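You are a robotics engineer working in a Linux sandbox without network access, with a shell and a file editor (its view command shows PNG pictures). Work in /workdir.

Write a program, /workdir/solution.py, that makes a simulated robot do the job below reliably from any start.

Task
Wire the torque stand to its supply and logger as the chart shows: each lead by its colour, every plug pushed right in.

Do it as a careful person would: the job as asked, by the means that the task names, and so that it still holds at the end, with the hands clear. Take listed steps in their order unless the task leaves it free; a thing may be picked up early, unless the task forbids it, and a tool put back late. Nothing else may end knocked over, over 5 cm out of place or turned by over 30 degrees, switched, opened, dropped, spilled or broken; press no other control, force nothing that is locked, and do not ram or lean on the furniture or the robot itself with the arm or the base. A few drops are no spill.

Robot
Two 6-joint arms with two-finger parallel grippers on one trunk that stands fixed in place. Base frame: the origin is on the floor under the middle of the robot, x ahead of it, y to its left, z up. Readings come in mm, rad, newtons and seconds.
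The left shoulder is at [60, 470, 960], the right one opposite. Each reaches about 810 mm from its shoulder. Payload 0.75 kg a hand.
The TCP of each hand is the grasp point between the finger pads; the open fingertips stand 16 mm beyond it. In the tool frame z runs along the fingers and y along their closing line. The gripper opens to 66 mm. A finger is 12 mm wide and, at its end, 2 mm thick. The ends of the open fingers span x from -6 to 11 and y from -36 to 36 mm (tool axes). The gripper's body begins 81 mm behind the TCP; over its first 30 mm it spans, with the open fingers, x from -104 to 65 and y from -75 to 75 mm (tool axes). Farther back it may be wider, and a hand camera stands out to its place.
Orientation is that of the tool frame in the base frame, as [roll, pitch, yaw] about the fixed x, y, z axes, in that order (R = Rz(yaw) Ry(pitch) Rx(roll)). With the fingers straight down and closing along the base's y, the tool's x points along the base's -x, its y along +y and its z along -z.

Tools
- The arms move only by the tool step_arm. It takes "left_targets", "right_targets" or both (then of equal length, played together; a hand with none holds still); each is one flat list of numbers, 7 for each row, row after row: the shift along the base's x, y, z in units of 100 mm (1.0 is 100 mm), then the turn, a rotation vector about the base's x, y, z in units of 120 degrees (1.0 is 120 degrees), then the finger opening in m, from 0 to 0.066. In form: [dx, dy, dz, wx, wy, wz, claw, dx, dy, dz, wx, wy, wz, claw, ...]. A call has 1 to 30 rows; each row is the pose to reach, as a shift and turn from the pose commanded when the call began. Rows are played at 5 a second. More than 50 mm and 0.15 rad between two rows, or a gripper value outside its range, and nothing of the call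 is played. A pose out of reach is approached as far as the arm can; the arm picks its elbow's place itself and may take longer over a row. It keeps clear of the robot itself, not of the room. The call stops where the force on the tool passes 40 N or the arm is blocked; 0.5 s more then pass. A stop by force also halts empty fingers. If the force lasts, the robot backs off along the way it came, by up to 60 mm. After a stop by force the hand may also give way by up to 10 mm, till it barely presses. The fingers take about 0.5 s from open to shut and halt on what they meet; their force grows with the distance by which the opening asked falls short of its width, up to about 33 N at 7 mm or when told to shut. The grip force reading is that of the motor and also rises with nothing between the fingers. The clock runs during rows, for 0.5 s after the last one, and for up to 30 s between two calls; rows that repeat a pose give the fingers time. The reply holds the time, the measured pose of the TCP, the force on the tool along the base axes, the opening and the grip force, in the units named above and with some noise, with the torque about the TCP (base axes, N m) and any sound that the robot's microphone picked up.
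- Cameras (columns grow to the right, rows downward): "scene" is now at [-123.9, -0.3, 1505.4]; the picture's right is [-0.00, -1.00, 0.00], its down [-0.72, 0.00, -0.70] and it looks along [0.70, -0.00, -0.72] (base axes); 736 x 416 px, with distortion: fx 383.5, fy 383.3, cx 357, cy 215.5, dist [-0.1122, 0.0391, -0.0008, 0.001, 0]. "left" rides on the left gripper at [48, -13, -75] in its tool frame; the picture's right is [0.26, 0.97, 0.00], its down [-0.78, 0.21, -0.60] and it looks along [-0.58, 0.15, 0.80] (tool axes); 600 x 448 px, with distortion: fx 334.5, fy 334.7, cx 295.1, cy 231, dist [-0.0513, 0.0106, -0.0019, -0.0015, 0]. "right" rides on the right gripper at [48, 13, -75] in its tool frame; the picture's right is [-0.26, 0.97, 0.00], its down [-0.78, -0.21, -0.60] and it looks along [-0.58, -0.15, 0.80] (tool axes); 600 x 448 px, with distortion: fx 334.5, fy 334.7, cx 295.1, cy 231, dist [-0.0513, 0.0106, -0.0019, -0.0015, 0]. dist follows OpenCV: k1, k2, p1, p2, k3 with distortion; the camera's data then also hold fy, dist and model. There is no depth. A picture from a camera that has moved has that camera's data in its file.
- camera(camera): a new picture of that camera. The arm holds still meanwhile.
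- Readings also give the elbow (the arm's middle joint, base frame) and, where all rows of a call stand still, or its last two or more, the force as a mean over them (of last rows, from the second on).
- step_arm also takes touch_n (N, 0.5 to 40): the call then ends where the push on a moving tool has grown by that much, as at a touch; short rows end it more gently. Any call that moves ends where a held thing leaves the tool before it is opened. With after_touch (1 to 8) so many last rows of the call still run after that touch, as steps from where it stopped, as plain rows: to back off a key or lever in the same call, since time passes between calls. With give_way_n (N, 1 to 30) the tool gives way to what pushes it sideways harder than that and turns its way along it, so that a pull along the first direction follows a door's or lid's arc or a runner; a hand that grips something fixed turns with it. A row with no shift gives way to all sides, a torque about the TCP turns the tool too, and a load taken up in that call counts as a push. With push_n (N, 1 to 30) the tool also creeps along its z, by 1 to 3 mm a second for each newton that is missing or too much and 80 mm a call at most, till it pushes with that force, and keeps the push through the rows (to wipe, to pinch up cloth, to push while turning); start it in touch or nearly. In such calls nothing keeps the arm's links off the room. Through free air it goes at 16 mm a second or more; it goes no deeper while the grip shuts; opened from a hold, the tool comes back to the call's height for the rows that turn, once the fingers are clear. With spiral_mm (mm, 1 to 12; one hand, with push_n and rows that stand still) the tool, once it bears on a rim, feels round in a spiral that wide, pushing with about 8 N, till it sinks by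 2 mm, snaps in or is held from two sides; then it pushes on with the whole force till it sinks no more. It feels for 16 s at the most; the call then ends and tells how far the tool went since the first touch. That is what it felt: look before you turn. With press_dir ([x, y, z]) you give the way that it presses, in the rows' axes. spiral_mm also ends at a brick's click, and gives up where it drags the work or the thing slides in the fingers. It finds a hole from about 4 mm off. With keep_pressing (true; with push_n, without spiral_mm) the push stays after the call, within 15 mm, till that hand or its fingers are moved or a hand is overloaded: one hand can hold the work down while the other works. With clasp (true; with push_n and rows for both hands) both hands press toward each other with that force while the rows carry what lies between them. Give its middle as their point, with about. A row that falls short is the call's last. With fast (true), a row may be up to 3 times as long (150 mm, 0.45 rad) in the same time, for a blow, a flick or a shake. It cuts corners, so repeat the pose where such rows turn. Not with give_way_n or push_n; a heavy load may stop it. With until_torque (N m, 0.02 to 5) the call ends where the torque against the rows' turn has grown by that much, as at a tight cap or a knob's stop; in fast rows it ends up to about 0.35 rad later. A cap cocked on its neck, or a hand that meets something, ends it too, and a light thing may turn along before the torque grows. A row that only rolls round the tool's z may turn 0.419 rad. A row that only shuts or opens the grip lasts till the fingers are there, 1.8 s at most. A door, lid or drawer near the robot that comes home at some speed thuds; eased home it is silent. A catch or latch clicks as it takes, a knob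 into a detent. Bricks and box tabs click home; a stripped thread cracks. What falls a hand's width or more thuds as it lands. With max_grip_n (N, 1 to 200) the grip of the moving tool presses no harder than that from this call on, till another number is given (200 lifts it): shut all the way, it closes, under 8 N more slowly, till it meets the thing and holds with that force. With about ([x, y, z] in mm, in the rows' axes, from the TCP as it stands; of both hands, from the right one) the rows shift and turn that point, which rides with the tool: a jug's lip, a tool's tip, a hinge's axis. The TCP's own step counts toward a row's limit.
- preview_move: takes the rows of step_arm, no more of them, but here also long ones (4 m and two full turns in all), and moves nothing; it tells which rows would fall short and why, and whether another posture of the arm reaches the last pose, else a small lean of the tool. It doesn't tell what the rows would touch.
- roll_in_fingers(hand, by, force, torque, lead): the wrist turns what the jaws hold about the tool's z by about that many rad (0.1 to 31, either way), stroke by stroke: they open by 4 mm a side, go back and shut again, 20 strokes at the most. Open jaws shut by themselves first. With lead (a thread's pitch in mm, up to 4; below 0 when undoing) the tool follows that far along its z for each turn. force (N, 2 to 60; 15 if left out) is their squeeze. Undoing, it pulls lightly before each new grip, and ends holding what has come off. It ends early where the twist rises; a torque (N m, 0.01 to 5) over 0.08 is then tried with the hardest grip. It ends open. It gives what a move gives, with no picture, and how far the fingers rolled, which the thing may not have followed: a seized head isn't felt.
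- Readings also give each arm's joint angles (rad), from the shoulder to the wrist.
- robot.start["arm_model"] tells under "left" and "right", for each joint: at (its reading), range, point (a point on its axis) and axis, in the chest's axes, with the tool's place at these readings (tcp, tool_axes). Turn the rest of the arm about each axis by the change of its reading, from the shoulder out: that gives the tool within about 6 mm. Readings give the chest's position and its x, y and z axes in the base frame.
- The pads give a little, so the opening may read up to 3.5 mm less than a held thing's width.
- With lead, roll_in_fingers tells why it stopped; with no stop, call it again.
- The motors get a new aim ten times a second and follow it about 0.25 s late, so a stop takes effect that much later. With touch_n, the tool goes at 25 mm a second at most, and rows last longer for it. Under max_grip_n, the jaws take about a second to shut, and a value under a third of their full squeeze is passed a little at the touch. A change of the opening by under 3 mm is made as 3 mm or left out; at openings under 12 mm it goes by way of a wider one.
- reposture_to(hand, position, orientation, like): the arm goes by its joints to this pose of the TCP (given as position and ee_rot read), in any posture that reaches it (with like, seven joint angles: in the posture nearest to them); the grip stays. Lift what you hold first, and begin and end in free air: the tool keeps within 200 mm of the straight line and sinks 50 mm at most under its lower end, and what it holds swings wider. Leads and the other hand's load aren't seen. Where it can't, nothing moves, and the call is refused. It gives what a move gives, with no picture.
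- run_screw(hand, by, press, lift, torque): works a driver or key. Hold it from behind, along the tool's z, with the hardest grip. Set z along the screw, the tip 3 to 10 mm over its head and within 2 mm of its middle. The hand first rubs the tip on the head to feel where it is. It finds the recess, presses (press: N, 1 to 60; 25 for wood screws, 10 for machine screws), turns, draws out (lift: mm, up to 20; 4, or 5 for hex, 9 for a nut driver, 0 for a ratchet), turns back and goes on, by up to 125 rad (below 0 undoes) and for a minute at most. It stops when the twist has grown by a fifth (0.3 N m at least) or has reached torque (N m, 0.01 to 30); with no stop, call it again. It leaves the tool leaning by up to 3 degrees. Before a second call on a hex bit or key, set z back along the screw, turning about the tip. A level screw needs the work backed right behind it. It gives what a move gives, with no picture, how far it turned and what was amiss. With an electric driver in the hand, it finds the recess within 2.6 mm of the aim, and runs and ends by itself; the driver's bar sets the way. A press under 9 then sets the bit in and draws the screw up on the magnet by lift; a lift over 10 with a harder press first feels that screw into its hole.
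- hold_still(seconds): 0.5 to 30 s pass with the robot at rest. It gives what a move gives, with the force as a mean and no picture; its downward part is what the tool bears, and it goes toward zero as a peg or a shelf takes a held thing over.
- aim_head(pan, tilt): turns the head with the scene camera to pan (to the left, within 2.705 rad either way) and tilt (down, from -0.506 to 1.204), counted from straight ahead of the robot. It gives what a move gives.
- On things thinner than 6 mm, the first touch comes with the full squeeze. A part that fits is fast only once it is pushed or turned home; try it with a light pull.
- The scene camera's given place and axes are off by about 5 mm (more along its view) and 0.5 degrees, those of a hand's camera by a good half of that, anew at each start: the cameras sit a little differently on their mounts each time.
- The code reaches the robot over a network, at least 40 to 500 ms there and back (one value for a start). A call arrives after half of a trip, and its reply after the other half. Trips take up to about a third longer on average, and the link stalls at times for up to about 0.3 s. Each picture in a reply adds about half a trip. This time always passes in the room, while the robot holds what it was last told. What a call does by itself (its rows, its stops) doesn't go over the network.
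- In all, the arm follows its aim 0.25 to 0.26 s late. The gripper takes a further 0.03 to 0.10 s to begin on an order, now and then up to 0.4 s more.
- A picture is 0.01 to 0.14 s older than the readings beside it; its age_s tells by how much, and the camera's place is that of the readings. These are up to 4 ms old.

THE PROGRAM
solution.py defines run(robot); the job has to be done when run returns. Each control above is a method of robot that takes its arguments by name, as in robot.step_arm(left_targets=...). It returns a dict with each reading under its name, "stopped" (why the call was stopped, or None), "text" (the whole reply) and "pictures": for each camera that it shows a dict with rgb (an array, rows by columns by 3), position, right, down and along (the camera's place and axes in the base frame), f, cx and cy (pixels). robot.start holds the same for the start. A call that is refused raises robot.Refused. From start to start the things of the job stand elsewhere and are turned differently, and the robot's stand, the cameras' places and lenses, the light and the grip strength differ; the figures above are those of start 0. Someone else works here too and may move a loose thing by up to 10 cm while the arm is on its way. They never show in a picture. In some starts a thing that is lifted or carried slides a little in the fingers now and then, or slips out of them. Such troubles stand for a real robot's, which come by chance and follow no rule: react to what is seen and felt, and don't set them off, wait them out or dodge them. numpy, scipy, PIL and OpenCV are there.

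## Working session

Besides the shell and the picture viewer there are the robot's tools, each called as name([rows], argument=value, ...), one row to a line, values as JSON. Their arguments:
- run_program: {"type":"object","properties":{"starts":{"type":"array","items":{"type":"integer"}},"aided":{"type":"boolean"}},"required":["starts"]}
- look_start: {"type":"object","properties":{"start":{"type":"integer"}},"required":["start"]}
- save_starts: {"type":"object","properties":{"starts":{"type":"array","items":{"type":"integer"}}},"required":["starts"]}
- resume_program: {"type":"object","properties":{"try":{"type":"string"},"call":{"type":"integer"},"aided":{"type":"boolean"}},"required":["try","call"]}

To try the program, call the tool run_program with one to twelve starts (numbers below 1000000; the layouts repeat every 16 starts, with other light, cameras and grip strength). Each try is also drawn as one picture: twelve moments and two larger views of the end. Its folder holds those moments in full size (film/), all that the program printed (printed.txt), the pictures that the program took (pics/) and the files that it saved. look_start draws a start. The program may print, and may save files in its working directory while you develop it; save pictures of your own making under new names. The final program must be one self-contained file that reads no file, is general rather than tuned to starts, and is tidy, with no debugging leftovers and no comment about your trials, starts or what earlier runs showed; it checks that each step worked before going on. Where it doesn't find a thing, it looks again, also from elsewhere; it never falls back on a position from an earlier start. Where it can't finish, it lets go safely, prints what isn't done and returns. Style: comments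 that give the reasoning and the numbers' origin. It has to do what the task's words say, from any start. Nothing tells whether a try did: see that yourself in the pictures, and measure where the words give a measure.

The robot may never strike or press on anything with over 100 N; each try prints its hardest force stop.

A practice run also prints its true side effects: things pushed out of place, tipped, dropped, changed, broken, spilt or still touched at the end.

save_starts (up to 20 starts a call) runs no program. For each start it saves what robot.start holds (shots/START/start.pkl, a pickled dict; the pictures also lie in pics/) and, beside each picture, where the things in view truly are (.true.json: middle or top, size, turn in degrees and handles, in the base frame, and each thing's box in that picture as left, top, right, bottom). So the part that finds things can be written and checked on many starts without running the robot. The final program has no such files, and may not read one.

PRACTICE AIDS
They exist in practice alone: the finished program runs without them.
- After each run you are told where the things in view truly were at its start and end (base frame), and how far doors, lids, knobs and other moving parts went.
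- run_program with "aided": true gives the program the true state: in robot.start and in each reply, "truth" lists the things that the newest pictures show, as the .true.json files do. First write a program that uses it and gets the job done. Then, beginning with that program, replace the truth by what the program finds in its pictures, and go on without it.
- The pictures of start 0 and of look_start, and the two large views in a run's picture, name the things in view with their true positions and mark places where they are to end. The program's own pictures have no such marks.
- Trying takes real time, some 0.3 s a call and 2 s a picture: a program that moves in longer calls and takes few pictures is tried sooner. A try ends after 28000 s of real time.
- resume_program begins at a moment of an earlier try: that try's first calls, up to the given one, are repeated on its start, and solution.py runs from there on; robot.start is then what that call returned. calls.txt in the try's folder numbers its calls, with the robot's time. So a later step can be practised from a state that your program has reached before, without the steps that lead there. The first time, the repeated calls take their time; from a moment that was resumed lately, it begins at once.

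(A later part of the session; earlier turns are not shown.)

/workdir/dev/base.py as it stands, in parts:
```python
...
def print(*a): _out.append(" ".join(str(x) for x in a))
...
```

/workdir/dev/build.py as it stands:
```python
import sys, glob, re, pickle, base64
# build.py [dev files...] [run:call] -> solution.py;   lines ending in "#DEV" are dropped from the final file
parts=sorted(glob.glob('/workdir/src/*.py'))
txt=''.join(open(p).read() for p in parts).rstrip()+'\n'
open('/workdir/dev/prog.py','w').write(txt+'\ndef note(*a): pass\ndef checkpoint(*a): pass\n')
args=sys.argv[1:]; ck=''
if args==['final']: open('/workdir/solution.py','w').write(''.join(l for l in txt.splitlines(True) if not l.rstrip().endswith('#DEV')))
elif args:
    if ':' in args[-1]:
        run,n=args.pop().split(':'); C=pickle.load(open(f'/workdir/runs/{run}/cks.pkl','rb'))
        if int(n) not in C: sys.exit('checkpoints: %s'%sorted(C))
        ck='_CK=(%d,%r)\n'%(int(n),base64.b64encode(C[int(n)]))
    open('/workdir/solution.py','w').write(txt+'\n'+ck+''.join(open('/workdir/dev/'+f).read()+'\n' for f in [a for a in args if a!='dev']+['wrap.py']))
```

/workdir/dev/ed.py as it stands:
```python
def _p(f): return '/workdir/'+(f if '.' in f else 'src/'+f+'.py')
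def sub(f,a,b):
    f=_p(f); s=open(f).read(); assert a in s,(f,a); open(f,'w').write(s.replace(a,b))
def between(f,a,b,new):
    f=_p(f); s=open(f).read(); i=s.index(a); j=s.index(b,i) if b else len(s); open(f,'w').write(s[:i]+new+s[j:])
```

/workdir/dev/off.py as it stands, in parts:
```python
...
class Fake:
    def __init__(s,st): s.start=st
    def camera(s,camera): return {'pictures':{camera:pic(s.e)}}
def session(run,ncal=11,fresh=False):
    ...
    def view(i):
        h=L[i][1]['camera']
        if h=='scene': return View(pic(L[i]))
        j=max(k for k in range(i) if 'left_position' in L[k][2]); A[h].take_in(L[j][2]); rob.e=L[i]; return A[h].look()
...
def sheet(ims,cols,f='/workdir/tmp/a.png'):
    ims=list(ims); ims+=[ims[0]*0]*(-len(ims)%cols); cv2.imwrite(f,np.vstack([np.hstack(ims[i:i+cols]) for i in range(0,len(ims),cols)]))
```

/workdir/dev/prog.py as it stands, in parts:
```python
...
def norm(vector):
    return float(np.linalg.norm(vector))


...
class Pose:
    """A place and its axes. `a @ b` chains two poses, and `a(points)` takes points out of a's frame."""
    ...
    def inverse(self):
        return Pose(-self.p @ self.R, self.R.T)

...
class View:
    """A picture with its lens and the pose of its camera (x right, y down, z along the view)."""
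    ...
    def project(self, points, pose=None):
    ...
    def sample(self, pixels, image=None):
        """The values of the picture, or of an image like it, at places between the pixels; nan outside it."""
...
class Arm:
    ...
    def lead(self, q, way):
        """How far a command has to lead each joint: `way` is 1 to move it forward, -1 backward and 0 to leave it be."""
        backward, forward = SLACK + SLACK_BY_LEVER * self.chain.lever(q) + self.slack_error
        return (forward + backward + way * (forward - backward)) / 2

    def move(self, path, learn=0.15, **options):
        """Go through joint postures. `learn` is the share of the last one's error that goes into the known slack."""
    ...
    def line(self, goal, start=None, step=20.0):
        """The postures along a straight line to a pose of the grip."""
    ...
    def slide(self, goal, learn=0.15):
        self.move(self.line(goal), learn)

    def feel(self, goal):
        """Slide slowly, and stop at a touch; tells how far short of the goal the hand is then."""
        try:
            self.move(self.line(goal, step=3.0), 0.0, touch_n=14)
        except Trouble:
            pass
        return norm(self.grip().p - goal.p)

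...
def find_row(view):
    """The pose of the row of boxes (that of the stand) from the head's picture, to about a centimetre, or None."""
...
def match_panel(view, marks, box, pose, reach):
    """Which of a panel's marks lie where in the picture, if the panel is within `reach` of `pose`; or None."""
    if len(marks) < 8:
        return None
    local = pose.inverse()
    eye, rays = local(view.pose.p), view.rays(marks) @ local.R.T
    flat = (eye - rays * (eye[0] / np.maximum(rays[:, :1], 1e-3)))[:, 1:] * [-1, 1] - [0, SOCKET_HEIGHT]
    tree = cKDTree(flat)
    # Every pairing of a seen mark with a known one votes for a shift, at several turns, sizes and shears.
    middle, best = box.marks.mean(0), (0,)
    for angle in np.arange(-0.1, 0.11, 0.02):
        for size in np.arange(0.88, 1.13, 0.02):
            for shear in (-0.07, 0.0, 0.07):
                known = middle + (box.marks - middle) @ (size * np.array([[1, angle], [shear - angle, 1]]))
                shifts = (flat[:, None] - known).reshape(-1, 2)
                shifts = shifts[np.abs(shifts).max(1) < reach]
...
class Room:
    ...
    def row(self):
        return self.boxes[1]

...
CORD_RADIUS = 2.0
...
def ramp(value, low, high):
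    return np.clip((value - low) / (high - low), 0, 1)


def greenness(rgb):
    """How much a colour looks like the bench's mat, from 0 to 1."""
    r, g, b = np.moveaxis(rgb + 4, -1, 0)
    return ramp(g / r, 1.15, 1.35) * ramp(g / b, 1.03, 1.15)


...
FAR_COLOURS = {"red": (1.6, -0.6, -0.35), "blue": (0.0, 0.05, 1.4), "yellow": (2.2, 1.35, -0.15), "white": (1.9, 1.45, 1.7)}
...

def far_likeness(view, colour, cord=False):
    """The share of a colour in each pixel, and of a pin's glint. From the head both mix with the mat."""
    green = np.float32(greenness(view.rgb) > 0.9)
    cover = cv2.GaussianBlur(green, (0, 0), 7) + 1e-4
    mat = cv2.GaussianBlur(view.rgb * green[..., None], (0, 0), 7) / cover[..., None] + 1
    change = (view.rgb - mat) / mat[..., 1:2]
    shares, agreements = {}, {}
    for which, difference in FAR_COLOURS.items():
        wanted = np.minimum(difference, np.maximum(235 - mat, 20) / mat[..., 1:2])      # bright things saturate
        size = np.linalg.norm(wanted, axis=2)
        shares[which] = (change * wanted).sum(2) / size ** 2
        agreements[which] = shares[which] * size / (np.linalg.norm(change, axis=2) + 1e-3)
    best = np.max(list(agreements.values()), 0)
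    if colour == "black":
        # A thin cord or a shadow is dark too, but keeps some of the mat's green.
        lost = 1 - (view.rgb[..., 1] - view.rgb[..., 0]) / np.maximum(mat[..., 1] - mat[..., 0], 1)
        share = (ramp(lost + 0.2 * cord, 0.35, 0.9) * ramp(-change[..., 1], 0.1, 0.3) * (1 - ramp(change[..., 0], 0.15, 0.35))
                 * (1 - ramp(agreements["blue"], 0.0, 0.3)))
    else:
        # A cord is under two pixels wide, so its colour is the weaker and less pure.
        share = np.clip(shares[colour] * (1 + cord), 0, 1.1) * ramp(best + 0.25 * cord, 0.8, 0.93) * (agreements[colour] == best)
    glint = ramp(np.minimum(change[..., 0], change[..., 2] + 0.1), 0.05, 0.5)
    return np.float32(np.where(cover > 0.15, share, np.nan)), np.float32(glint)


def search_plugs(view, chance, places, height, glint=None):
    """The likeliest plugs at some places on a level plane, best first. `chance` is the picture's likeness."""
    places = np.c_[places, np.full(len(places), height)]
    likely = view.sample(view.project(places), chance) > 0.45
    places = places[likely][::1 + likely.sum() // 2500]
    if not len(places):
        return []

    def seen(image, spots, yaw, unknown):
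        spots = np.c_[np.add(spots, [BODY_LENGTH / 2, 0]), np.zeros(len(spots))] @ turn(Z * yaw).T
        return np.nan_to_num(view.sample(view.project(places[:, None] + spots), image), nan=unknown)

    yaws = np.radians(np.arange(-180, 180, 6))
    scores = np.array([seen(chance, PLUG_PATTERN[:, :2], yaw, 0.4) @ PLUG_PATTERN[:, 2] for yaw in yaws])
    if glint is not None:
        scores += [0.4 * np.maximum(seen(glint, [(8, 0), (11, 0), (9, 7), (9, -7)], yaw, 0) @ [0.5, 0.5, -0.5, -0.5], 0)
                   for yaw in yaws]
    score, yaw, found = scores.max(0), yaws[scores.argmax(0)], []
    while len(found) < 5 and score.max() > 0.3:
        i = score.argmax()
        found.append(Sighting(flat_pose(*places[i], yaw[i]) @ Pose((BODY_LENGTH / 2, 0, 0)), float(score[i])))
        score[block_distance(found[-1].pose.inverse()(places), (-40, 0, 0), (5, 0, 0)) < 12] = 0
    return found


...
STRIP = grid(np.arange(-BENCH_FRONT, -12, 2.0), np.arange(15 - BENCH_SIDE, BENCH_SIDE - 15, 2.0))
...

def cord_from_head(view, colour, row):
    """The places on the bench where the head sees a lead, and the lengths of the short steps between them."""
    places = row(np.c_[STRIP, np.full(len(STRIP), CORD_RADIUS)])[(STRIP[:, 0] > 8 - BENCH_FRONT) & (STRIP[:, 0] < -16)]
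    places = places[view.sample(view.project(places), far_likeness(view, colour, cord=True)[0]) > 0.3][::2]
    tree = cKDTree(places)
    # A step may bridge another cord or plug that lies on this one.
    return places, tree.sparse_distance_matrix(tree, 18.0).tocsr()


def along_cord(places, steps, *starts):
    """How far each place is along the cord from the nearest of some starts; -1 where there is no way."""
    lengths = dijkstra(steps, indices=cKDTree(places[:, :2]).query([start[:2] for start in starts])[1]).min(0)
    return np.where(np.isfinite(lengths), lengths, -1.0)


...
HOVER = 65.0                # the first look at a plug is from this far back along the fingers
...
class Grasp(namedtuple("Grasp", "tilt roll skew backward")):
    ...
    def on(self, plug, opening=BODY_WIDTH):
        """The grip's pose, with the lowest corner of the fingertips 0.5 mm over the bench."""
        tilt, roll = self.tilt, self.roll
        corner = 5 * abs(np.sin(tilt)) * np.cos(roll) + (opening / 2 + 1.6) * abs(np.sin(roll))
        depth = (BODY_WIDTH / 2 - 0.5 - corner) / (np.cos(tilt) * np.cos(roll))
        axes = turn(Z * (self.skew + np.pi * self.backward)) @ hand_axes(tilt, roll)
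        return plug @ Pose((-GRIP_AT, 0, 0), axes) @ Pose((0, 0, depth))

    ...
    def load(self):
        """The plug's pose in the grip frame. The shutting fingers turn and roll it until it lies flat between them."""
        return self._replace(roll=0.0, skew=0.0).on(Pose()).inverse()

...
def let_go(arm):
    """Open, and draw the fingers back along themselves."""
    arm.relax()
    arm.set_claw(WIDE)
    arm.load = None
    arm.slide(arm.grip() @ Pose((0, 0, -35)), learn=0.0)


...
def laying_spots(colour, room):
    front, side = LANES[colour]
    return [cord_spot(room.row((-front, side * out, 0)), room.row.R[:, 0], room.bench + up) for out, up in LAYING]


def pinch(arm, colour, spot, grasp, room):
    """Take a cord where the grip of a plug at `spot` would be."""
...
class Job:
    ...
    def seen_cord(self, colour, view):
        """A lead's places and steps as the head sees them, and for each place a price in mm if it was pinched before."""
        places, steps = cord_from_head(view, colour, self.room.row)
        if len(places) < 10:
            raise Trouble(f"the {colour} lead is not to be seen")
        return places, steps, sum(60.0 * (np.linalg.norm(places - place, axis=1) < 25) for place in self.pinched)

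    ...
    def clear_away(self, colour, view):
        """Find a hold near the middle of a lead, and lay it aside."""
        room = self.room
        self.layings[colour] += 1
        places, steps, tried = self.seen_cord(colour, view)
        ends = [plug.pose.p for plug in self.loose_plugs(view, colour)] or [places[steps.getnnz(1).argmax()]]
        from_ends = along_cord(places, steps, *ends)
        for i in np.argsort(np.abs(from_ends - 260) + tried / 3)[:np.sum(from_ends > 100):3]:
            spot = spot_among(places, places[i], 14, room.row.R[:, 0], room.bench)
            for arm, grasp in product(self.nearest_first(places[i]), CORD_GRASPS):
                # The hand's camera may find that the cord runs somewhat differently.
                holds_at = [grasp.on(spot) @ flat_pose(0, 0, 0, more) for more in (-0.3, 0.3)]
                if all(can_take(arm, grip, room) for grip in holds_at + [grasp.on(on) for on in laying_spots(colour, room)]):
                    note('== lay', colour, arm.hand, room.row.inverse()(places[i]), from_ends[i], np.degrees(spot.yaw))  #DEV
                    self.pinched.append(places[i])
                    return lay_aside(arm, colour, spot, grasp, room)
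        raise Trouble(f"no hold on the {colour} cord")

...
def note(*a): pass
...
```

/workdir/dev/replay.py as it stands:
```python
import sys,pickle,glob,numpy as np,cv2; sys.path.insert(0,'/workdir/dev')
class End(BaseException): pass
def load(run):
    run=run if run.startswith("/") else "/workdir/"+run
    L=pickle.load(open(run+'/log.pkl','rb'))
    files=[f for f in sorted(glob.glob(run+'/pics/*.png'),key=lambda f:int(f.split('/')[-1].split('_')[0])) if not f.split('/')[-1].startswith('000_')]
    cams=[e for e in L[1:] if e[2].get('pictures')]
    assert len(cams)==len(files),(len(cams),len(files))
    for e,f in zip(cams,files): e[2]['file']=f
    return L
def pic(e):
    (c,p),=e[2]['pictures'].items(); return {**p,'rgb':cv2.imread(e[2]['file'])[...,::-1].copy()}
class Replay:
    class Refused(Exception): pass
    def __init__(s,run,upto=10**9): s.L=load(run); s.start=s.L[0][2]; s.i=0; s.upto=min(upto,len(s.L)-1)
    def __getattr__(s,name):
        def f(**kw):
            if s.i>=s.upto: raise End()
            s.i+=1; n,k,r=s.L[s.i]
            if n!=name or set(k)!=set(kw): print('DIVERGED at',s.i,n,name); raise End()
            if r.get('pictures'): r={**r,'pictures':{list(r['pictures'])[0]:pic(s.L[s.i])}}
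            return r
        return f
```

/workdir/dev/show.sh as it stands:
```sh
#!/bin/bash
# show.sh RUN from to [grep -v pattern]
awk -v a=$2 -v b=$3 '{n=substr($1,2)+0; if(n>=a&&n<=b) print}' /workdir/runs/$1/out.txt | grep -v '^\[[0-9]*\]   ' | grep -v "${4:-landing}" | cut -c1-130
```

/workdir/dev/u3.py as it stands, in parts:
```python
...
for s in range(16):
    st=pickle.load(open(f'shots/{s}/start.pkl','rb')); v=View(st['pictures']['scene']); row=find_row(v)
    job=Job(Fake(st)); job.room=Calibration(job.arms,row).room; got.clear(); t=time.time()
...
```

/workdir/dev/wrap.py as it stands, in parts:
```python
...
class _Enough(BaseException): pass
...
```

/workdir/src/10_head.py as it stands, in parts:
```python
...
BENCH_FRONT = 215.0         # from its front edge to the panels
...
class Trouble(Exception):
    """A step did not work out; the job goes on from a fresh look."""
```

View /workdir/tmp/a.png

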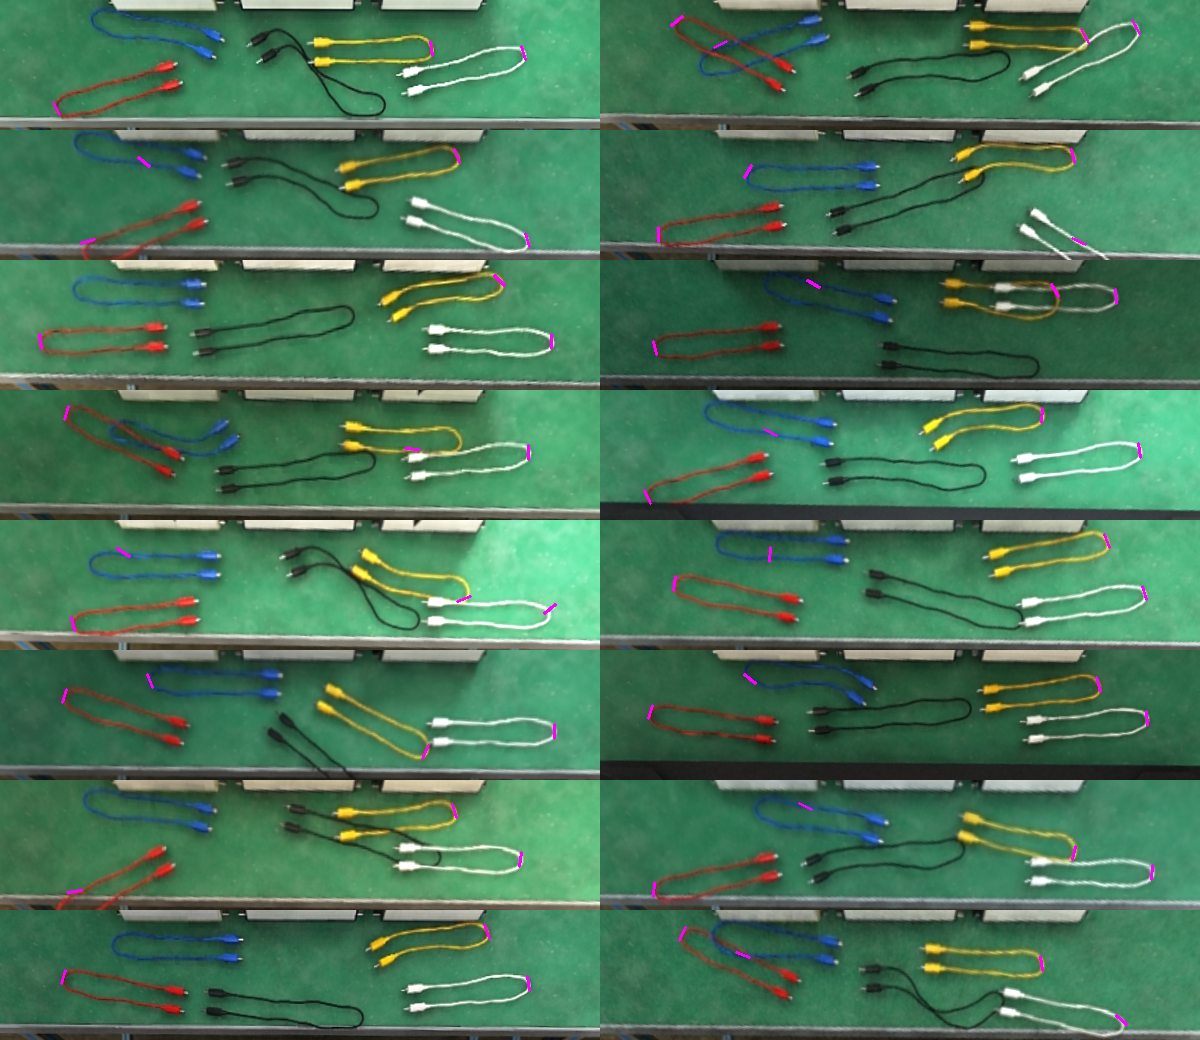

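```bash
cd /workdir; cat > dev/u4.py <<'E'
from off import *
ims=[]
for s in (0,4,5,6,9,14):
    st=pickle.load(open(f'shots/{s}/start.pkl','rb')); v=View(st['pictures']['scene']); row=find_row(v)
    green = np.float32(greenness(v.rgb) > 0.9); cover = cv2.GaussianBlur(green, (0, 0), 7) + 1e-4
    mat = cv2.GaussianBlur(v.rgb * green[..., None], (0, 0), 7) / cover[..., None] + 1
    ch=(v.rgb-mat)/mat[...,1:2]
    k=1.2; xs=np.arange(0,-150,-k); ys=np.arange(460,0,-k)
    P=v.project(row(np.stack([*np.meshgrid(xs,ys,indexing='ij'),np.full((len(xs),len(ys)),2.)],-1)))
    g=lambda a:np.clip(np.nan_to_num(v.sample(P,np.float32(a)))*255,0,255).astype(np.uint8)[...,None].repeat(3,2)
    d=ch[...,2]-ch[...,1]
    ims+=[np.clip(v.sample(P)[...,::-1]*1.3,0,255).astype(np.uint8),g(far_likeness(v,'blue',True)[0]),g(d*1.5)]
    c=v.sample(P[20:],np.float32(ch)); dd=c[...,2]-c[...,1]; print(s,c[(dd>0.3)&(dd<0.7)].mean(0),c[dd>0.9].mean(0))
sheet(ims,3)
E
PYTHONPATH=$PYTHONPATH:dev python3 dev/u4.py
```

```text
0 [-0.11 -0.16  0.31] [-0.03 -0.03  1.16]
4 [-0.11 -0.16  0.23] [0.27 0.23 1.33]
5 [-0.12 -0.18  0.29] [-0.07 -0.07  1.16]
6 [-0.04 -0.2   0.22] [ 0.05 -0.04  1.  ]
9 [-0.12 -0.2   0.24] [-0.1  -0.15  0.97]
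14 [-0.14 -0.22  0.26] [0.   0.   1.25]
```

View /workdir/tmp/a.png

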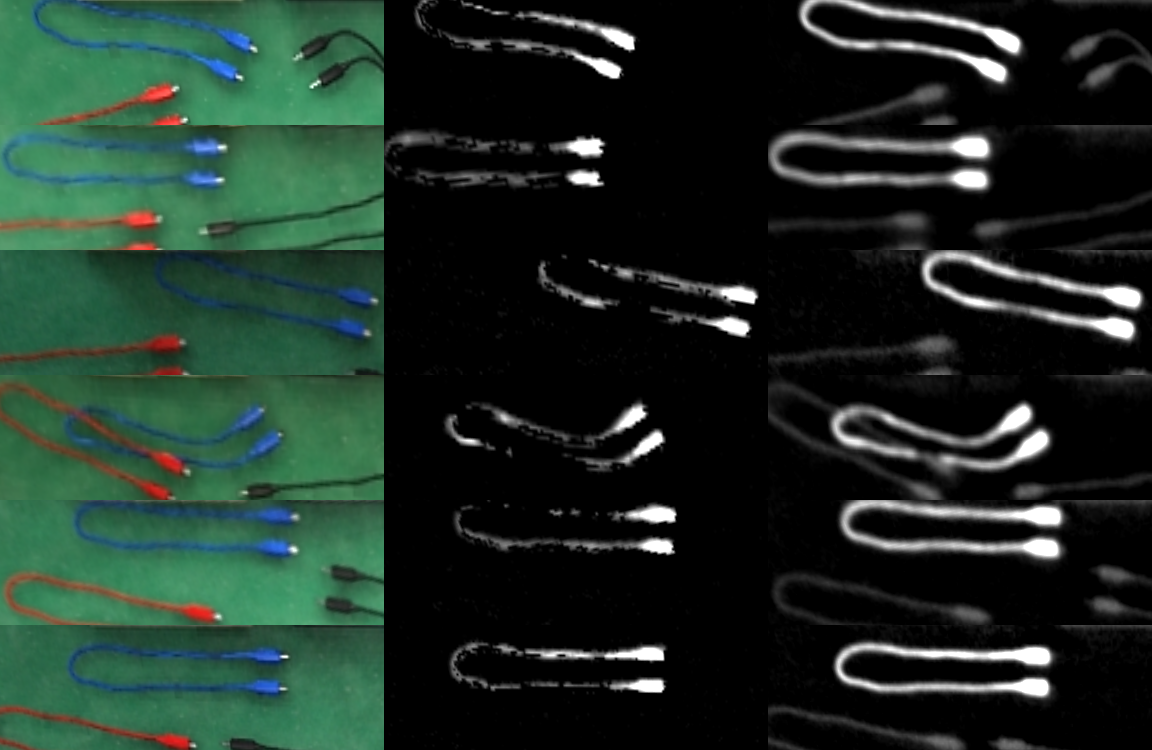

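```bash
cd /workdir; cat > /tmp/e.py <<'E'
from ed import *
between('70_plugs','def far_likeness','def search_plugs','''def against_mat(view):
    """The mat's colour round each pixel, and how the pixel differs from that in units of its green; nan off the mat."""
    green = np.float32(greenness(view.rgb) > 0.9)
    cover = cv2.GaussianBlur(green, (0, 0), 7)[..., None] + 1e-4
    mat = cv2.GaussianBlur(view.rgb * green[..., None], (0, 0), 7) / cover + 1
    return mat, np.where(cover > 0.15, (view.rgb - mat) / mat[..., 1:2], np.nan)


def far_likeness(view, colour):
    """The share of a plug's colour in each pixel, and of a pin's glint. From the head both mix with the mat."""
    mat, change = against_mat(view)
    shares, agreements = {}, {}
    for which, difference in FAR_COLOURS.items():
        wanted = np.minimum(difference, np.maximum(235 - mat, 20) / mat[..., 1:2])      # bright things saturate
        size = np.linalg.norm(wanted, axis=2)
        shares[which] = (change * wanted).sum(2) / size ** 2
        agreements[which] = shares[which] * size / (np.linalg.norm(change, axis=2) + 1e-3)
    best = np.max(list(agreements.values()), 0)
    if colour == "black":
        # A thin cord or a shadow is dark too, but keeps some of the mat's green.
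        lost = 1 - (view.rgb[..., 1] - view.rgb[..., 0]) / np.maximum(mat[..., 1] - mat[..., 0], 1)
        share = (ramp(lost, 0.35, 0.9) * ramp(-change[..., 1], 0.1, 0.3) * (1 - ramp(change[..., 0], 0.15, 0.35))
                 * (1 - ramp(agreements["blue"], 0.0, 0.3)))
    else:
        share = np.clip(shares[colour], 0, 1.1) * ramp(best, 0.8, 0.93) * (agreements[colour] == best)
    glint = ramp(np.minimum(change[..., 0], change[..., 2] + 0.1), 0.05, 0.5)
    return np.float32(share), np.float32(glint)


''')
between('75_cords','def cord_from_head','    tree = cKDTree','''def cord_likeness(view, colour):
    """Over 1 where the head sees a lead. A cord is under two pixels wide, and the camera smears its hue more
    than its brightness, so the two are judged apart."""
    r, g, b = np.moveaxis(against_mat(view)[1], -1, 0)
    bluer, redder = b - g, r - g
    grey = (np.abs(bluer - 0.5 * redder) < 0.17)
    return np.float32({"blue": (bluer - 0.5 * redder) / 0.25, "red": (redder - 1.7 * np.abs(bluer)) / 0.25,
                       "yellow": -bluer / 0.22, "white": grey * b / 0.4, "black": grey * (redder > 0.1) * -g / 0.25}[colour])


def cord_from_head(view, colour, row):
    """The places on the bench where the head sees a lead, and the lengths of the short steps between them."""
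    places = row(np.c_[STRIP, np.full(len(STRIP), CORD_RADIUS)])[STRIP[:, 0] > 8 - BENCH_FRONT]
    places = places[view.sample(view.project(places), cord_likeness(view, colour)) > 1][::2]
''')
sub('75_cords','tree, 18.0','tree, 16.0')
E
cd dev; PYTHONPATH=$PYTHONPATH:. python3 /tmp/e.py; cd ..; python3 dev/build.py; cat > dev/u4.py <<'E'
from off import *
ims=[]
C={'red':(0,0,255),'blue':(255,80,0),'yellow':(0,255,255),'white':(255,255,255),'black':(0,0,0)}
for s in range(16):
    st=pickle.load(open(f'shots/{s}/start.pkl','rb')); v=View(st['pictures']['scene']); row=find_row(v)
    im=np.full((120,640,3),(60,110,60),np.uint8); im[-2:]=0
    for c in C:
        p=row.inverse()(cord_from_head(v,c,row)[0])
        for a in p: x,y=int((640-a[1])/2),int(-a[0]/2); im[y:y+1,x:x+2]=C[c]
    ims.append(im)
sheet(ims,2)
E
PYTHONPATH=$PYTHONPATH:dev python3 dev/u4.py
```

```text
(no output)
```

View /workdir/tmp/a.png

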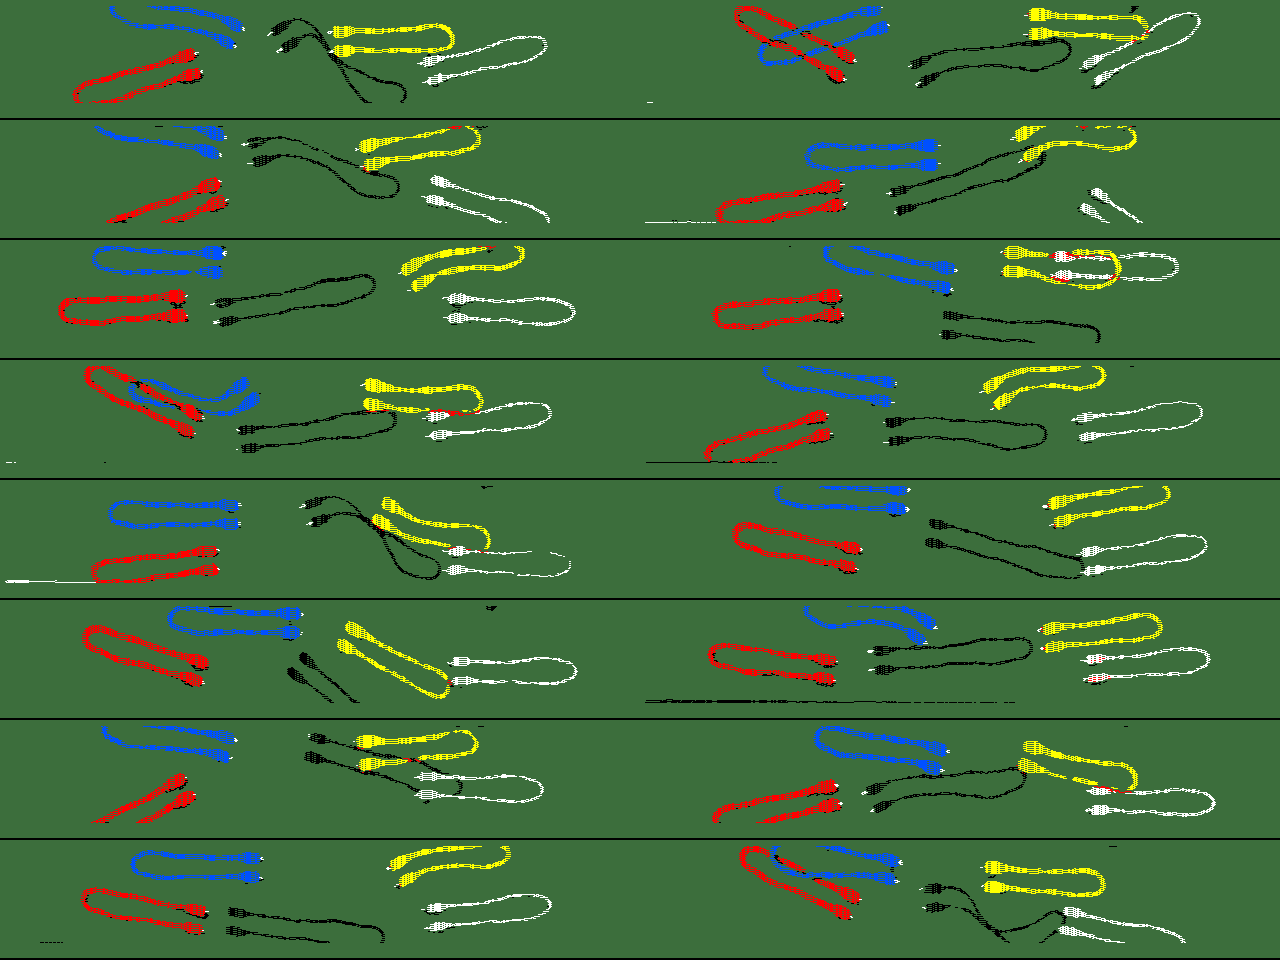

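```bash
cd /workdir; cd dev; PYTHONPATH=$PYTHONPATH:. python3 -c "
from ed import *
sub('75_cords','np.abs(bluer)) / 0.25','np.abs(bluer)) / 0.33')
sub('75_cords','grey = (np.abs(bluer - 0.5 * redder) < 0.17)','grey = np.abs(bluer - 0.5 * redder) < 0.17')"; cd ..; python3 dev/build.py; PYTHONPATH=$PYTHONPATH:dev python3 dev/u3.py | cut -c1-125
```

```text
0 [('red', 'l', 0.0, 0.0, 0), ('whi', 'r', 0.0, 0.0, 0), ('blu', 'l', 0.0, -0.15, 0), ('yel', 'r', 0.15, 0.0, 0)] 0.5l 0.6l 0
1 [('red', 'l', 0.15, 0.0, 0), ('whi', 'r', 0.0, 0.0, 0), ('blu', 'l', 0.0, 0.0, 0), ('yel', 'r', 0.15, 0.0, 0)] 0.5l 0.6l 0.
2 [('red', 'l', 0.0, 0.0, 0), ('whi', 'r', 0.0, 0.0, 0), ('blu', 'l', 0.0, 0.0, 0), ('yel', 'r', 0.3, -0.15, 0)] 0.5l 0.6l 0.
3 [('red', 'l', 0.0, 0.0, 0), ('whi', 'r', 0.0, 0.0, 0), ('blu', 'l', 0.15, 0.0, 0), ('yel', 'r', 0.45, 0.0, 0)] 0.5l 0.6l 0.
4 [('red', 'l', 0.0, 0.0, 0), ('whi', 'r', 0.0, 0.0, 0), ('blu', 'l', 0.0, 0.0, 0), ('yel', 'r', 0.15, 0.0, 0)] 0.5l 0.6l 0.5
5 [('red', 'l', 0.0, 0.0, 0), ('whi', 'r', 0.0, 0.15, 0), ('blu', 'l', 0.45, -0.15, 0), ('yel', 'r', 0.3, 0.15, 0)] 0.5l 0.7l
6 [('red', 'l', 0.0, 0.0, 0), ('whi', 'r', 0.0, 0.0, 0), ('blu', 'l', 0.45, -0.15, 0), ('yel', 'r', 0.0, 0.0, 0)] 0.5l 0.6l 0
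7 [('red', 'l', -0.3, 0.15, 0), ('whi', 'r', 0.0, 0.0, 0), ('blu', 'l', 0.45, 0.0, 0), ('yel', 'r', 0.3, 0.0, 0)] 0.4l 1.1l 0
8 [('red', 'l', 0.0, 0.0, 0), ('whi', 'r', 0.0, 0.0, 0), ('blu', 'l', 0.15, 0.0, 0), ('yel', 'r', 0.0, 0.0, 0)] 0.5l 0.6l 0.5
9 [('red', 'l', 0.0, 0.0, 0), ('whi', 'r', 0.0, 0.0, 0), ('blu', 'l', 0.3, 0.0, 0), ('yel', 'r', 0.15, 0.0, 0)] 0.5l 0.5l 0.5
10 [('red', 'l', 0.0, 0.0, 0), ('whi', 'r', 0.0, 0.0, 0), ('blu', 'l', 0.45, 0.0, 0), ('yel', 'r', 0.0, 0.0, 0)] 0.5l 0.6l 0.
11 [('red', 'l', 0.0, 0.0, 0), ('whi', 'r', 0.0, 0.0, 0), ('blu', 'l', 0.45, 0.0, 0), ('yel', 'r', 0.15, 0.0, 0)] 0.4l 1.1l 0
12 [('red', 'l', 0.0, 0.0, 0), ('whi', 'r', 0.0, 0.0, 0), ('blu', 'l', 0.0, 0.0, 0), ('yel', 'r', 0.45, 0.0, 0)] 0.5l 0.6l 0.
13 [('red', 'l', 0.0, 0.0, 0), ('whi', 'r', 0.0, 0.0, 0), ('blu', 'l', 0.3, 0.15, 0), ('yel', 'r', 0.0, 0.0, 0)] 0.5l 0.7l 0.
14 [('red', 'l', 0.0, 0.0, 0), ('whi', 'r', 0.0, 0.0, 0), ('blu', 'l', 0.15, 0.0, 0), ('yel', 'r', 0.45, 0.15, 0)] 0.5l 0.6l 
15 [('red', 'l', 0.15, 0.0, 0), ('whi', 'r', 0.0, 0.0, 0), ('blu', 'l', 0.3, 0.0, 0), ('yel', 'r', 0.15, 0.0, 0)] 0.5l 0.6l 0
```

View /workdir/tmp/a.png

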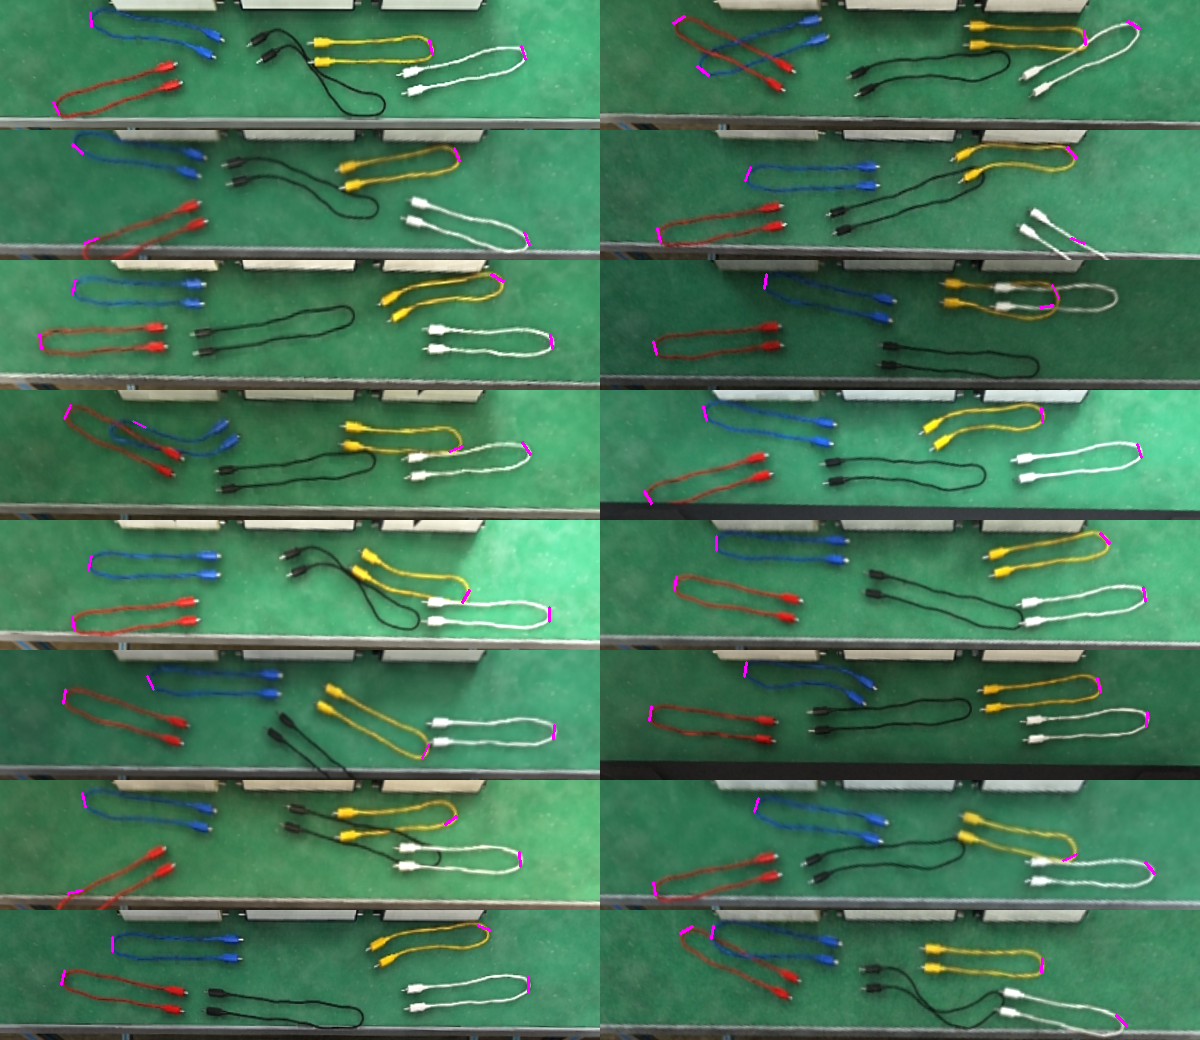

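```bash
cd /workdir; cat > /tmp/e.py <<'E'
from ed import *
between('75_cords','def cord_likeness','def along_cord','''def cord_likenesses(view):
    """For each lead an image that is over 1 where the head sees it.

    A cord is under two pixels wide, and the camera smears its hue more than its brightness, so the two are judged apart.
    """
    r, g, b = np.moveaxis(np.float32(against_mat(view)[1]), -1, 0)
    bluer, redder = b - g, r - g
    grey = np.abs(bluer - 0.5 * redder) < 0.17
    return {"blue": (bluer - 0.5 * redder) / 0.25, "red": (redder - 1.7 * np.abs(bluer)) / 0.33, "yellow": -bluer / 0.22,
            "white": grey * b / 0.4, "black": grey * (redder > 0.1) * -g / 0.25}


def cord_from_head(view, colour, row):
    """The places on the bench where the head sees a lead, and the lengths of the short steps between them."""
    images = cord_likenesses(view)
    places = row(np.c_[STRIP, np.full(len(STRIP), CORD_RADIUS)])[STRIP[:, 0] > 8 - BENCH_FRONT]
    places = places[view.sample(view.project(places), images[colour]) > 1][::2]
    if len(places) < 10:
        raise Trouble(f"the {colour} lead is not to be seen")
    tree = cKDTree(places)
    steps = tree.sparse_distance_matrix(tree, 32.0, output_type="coo_matrix")
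    # A longer step is only taken across another lead that lies on this one.
    between = view.sample(view.project((places[steps.row] + places[steps.col]) / 2), np.max(list(images.values()), 0))
    steps.data *= (steps.data < 14) | (between > 0.8)
    steps.eliminate_zeros()
    return places, steps.tocsr()


''')
sub('90_job','''        if len(places) < 10:
            raise Trouble(f"the {colour} lead is not to be seen")
''','')
sub('90_job','from_ends - 260','from_ends - 270')
E
cd dev; PYTHONPATH=$PYTHONPATH:. python3 /tmp/e.py; cd ..; python3 dev/build.py; sed -i 's/for s in range(16)/for s in (1,5,6,15)/' dev/u3.py; PYTHONPATH=$PYTHONPATH:dev python3 dev/u3.py | cut -c1-125
cat > dev/h1.py <<'E'
# only the laying aside, with a head picture at the top
def lay_aside(arm, colour, spot, grasp, room):
    pinch(arm, colour, spot, grasp, room)
    arm.feel(arm.grip() @ Pose((0, 0, -HOVER)))
    top, *rest = (grasp.on(spot) for spot in laying_spots(colour, room))
    arm.slide(top); arm.robot.camera(camera='scene'); note('top',arm.width)
    path = [arm.q]
    for grip in rest:
        path += arm.line(grip, path[-1])
    arm.move(path[1:])
    let_go(arm)
def _stop(*a): raise _Enough()
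Job.handle=_stop
E
python3 dev/build.py h1.py
```

```text
1 [('red', 'l', 0.15, 0.0, 0), ('whi', 'r', 0.0, 0.0, 0), ('blu', 'l', 0.0, 0.0, 0), ('yel', 'r', 0.15, 0.0, 0)] 0.5l 0.6l 0.
5 [('red', 'l', 0.0, 0.0, 0), ('whi', 'r', 0.15, 0.0, 0), ('blu', 'l', 0.3, 0.0, 0), ('yel', 'r', 0.45, 0.0, 0)] 0.5l 0.7l 0.
6 [('red', 'l', 0.0, 0.0, 0), ('whi', 'r', 0.0, 0.0, 0), ('blu', 'l', 0.15, 0.0, 0), ('yel', 'r', 0.0, 0.0, 0)] 0.5l 0.6l 0.5
15 [('red', 'l', 0.15, 0.0, 0), ('whi', 'r', 0.0, 0.0, 0), ('blu', 'l', 0.45, 0.0, 0), ('yel', 'r', 0.15, 0.0, 0)] 0.5l 0.6l 
```

run_program(starts=[1,3])

```text
start 1: the program ran to its end; ended at 378 s after 133 calls; force stops 0; side effects: ts white lead a on the floor; ts white lead b on the floor; picture: runs/025_start1/film.png
truly, at the start (base frame, mm): red lead middle [401.0, 355.0, 744.0]; red plug middle [323.0, 248.0, 747.0], turned -30.0 degrees; red plug middle [361.0, 228.0, 747.0], turned -30.0 degrees; blue lead middle [391.0, 300.0, 743.0]; blue plug middle [414.0, 163.0, 746.0], turned 18.0 degrees; blue plug middle [451.0, 178.0, 746.0], turned 13.0 degrees; black lead middle [365.0, -84.0, 742.0]; black plug middle [315.0, 67.0, 746.0], turned 27.0 degrees; black plug middle [349.0, 84.0, 746.0], turned 27.0 degrees; yellow lead middle [425.0, -278.0, 744.0]; yellow plug middle [408.0, -150.0, 746.0], turned 2.0 degrees; yellow plug middle [446.0, -150.0, 746.0], turned -1.0 degrees; white lead middle [400.0, -384.0, 744.0]; white plug middle [320.0, -278.0, 746.0], turned 32.0 degrees; white plug middle [353.0, -258.0, 746.0], turned 28.0 degrees
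truly, at the end (base frame, mm): red lead middle [313.0, 504.0, 743.0]; red plug middle [276.0, 385.0, 746.0], turned -1.0 degrees; red plug middle [321.0, 364.0, 746.0], turned -5.0 degrees; blue lead middle [428.0, 499.0, 743.0]; blue plug middle [416.0, 352.0, 746.0], turned 2.0 degrees; blue plug middle [462.0, 378.0, 746.0], turned -2.0 degrees; black lead middle [364.0, -84.0, 742.0]; black plug middle [315.0, 67.0, 746.0], turned 27.0 degrees; black plug middle [349.0, 84.0, 746.0], turned 27.0 degrees; yellow lead middle [418.0, -511.0, 743.0]; yellow plug middle [382.0, -382.0, 746.0], turned 3.0 degrees; yellow plug middle [448.0, -385.0, 746.0], turned 0.0 degrees; white lead middle [293.0, -495.0, 3.0]; white plug middle [290.0, -322.0, 6.0], turned 6.0 degrees
dev: stopped after troubles

start 3: the program ran to its end; ended at 397 s after 134 calls; force stops 0; side effects: none; picture: runs/025_start3/film.png
truly, at the start (base frame, mm): red lead middle [294.0, 325.0, 743.0]; red plug middle [299.0, 193.0, 746.0], turned 10.0 degrees; red plug middle [336.0, 199.0, 746.0], turned 10.0 degrees; blue lead middle [399.0, 145.0, 743.0]; blue plug middle [383.0, 8.0, 746.0], turned 1.0 degrees; blue plug middle [421.0, 9.0, 746.0], turned 1.0 degrees; black lead middle [368.0, -94.0, 742.0]; black plug middle [295.0, 57.0, 746.0], turned 19.0 degrees; black plug middle [330.0, 69.0, 746.0], turned 19.0 degrees; yellow lead middle [451.0, -307.0, 743.0]; yellow plug middle [407.0, -194.0, 747.0], turned 30.0 degrees; yellow plug middle [448.0, -176.0, 746.0], turned 28.0 degrees; white lead middle [252.0, -433.0, 730.0]; white plug middle [301.0, -309.0, 747.0], turned -33.0 degrees; white plug middle [333.0, -330.0, 746.0], turned -34.0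 degrees
truly, at the end (base frame, mm): red lead middle [323.0, 452.0, 743.0]; red plug middle [290.0, 320.0, 746.0], turned 0.0 degrees; red plug middle [357.0, 323.0, 746.0], turned 0.0 degrees; blue lead middle [419.0, 448.0, 743.0]; blue plug middle [392.0, 306.0, 746.0], turned 0.0 degrees; blue plug middle [452.0, 320.0, 746.0], turned -1.0 degrees; black lead middle [368.0, -94.0, 742.0]; black plug middle [295.0, 57.0, 746.0], turned 19.0 degrees; black plug middle [330.0, 69.0, 746.0], turned 19.0 degrees; yellow lead middle [451.0, -307.0, 743.0]; yellow plug middle [407.0, -194.0, 747.0], turned 30.0 degrees; yellow plug middle [448.0, -176.0, 746.0], turned 28.0 degrees; white lead middle [250.0, -539.0, 730.0]; white plug middle [294.0, -370.0, 746.0], turned -20.0 degrees; white plug middle [388.0, -571.0, 747.0], turned -66.0 degrees
dev: stopped after troubles
```

```bash
cd /workdir; for s in 1 3; do dev/show.sh 025_start$s 60 140; done; python3 - <<'E'
import cv2,glob,numpy as np
ims=[]
for s in (1,3):
    for f in sorted(glob.glob(f'runs/025_start{s}/pics/*scene.png'))[2:]:
        im=cv2.imread(f)[60:380,40:700]; im=cv2.resize(im,None,fx=.9,fy=.9,interpolation=cv2.INTER_AREA); cv2.putText(im,f'{s} '+f.split('/')[-1][:3],(3,14),0,.5,(0,255,255),1); ims.append(im)
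ims+=[ims[0]*0]*(-len(ims)%3); cv2.imwrite('tmp/a.png',np.vstack([np.hstack(ims[i:i+3]) for i in range(0,len(ims),3)]))
E
```

```text
[61] == lay red left [-19. 448.   2.] 255.02 -35.58
[67] cord 2.80 [-0.24  1.58 -0.25] [-7.06  0.96  8.95] (0.15, 0.0, 0.0, False)
[70] top 2.80
[78] == lay white right [ -21. -454.    2.] 269.53 -82.62
[84] cord 2.20 [-0.01 -0.12 -1.96] [-1.45  0.15  1.28] (0.0, 0.0, 0.0, False)
[87] top 2.20
[92] TEXT heard: thud, thud
[95] PRINT no hold on the white cord; looking again
[97] PRINT no hold on the white cord; looking again
[99] == lay blue left [-135.  394.    2.] 258.93 31.58
[105] cord 2.20 [ 0.37  0.87 -0.17] [-2.96  1.35  9.02] (0.0, 0.0, 0.0, False)
[108] top 2.20
[116] == lay yellow right [-143. -354.    2.] 245.12 -4.41
[122] cord 2.20 [ 0.48 -0.62 -1.1 ] [-1.38 -0.9   7.08] (0.0, 0.0, 0.0, False)
[125] top 2.20
[133] real 511.61 cpu 43.97
[63] right views 11 0.73
[65] == lay red left [-205.  480.    2.] 260.72 33.27
[71] cord 3.00 [ 1.31  1.72 -0.44] [ 1.08  3.51 14.64] (0.0, 0.0, 0.0, False)
[74] top 2.80
[82] == lay white right [-205. -374.    2.] 122.12 62.75
[88] cord 2.80 [-0.75  1.66 -0.28] [-2.23  3.07 17.05] (0.0, 0.0, 0.0, False)
[91] top 2.80
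[99] == lay blue left [-73. 306.   2.] 263.75 -5.19
[105] cord 3.00 [-0.36 -1.11 -0.92] [-3.12  2.54  3.7 ] (0.15, 0.0, 0.0, False)
[108] top 3.00
[116] == lay yellow right [ -23. -352.    2.] 238.25 13.75
[118] PRINT the right hand can't get at the yellow cord; looking again
[122] == lay yellow right [ -21. -352.    2.] 242.31 35.44
[124] PRINT the right hand can't get at the yellow cord; looking again
[128] == lay yellow right [ -47. -344.    2.] 216.28 -55.88
[130] PRINT the right hand can't get at the yellow cord; looking again
[134] real 454.59 cpu 44.32
```

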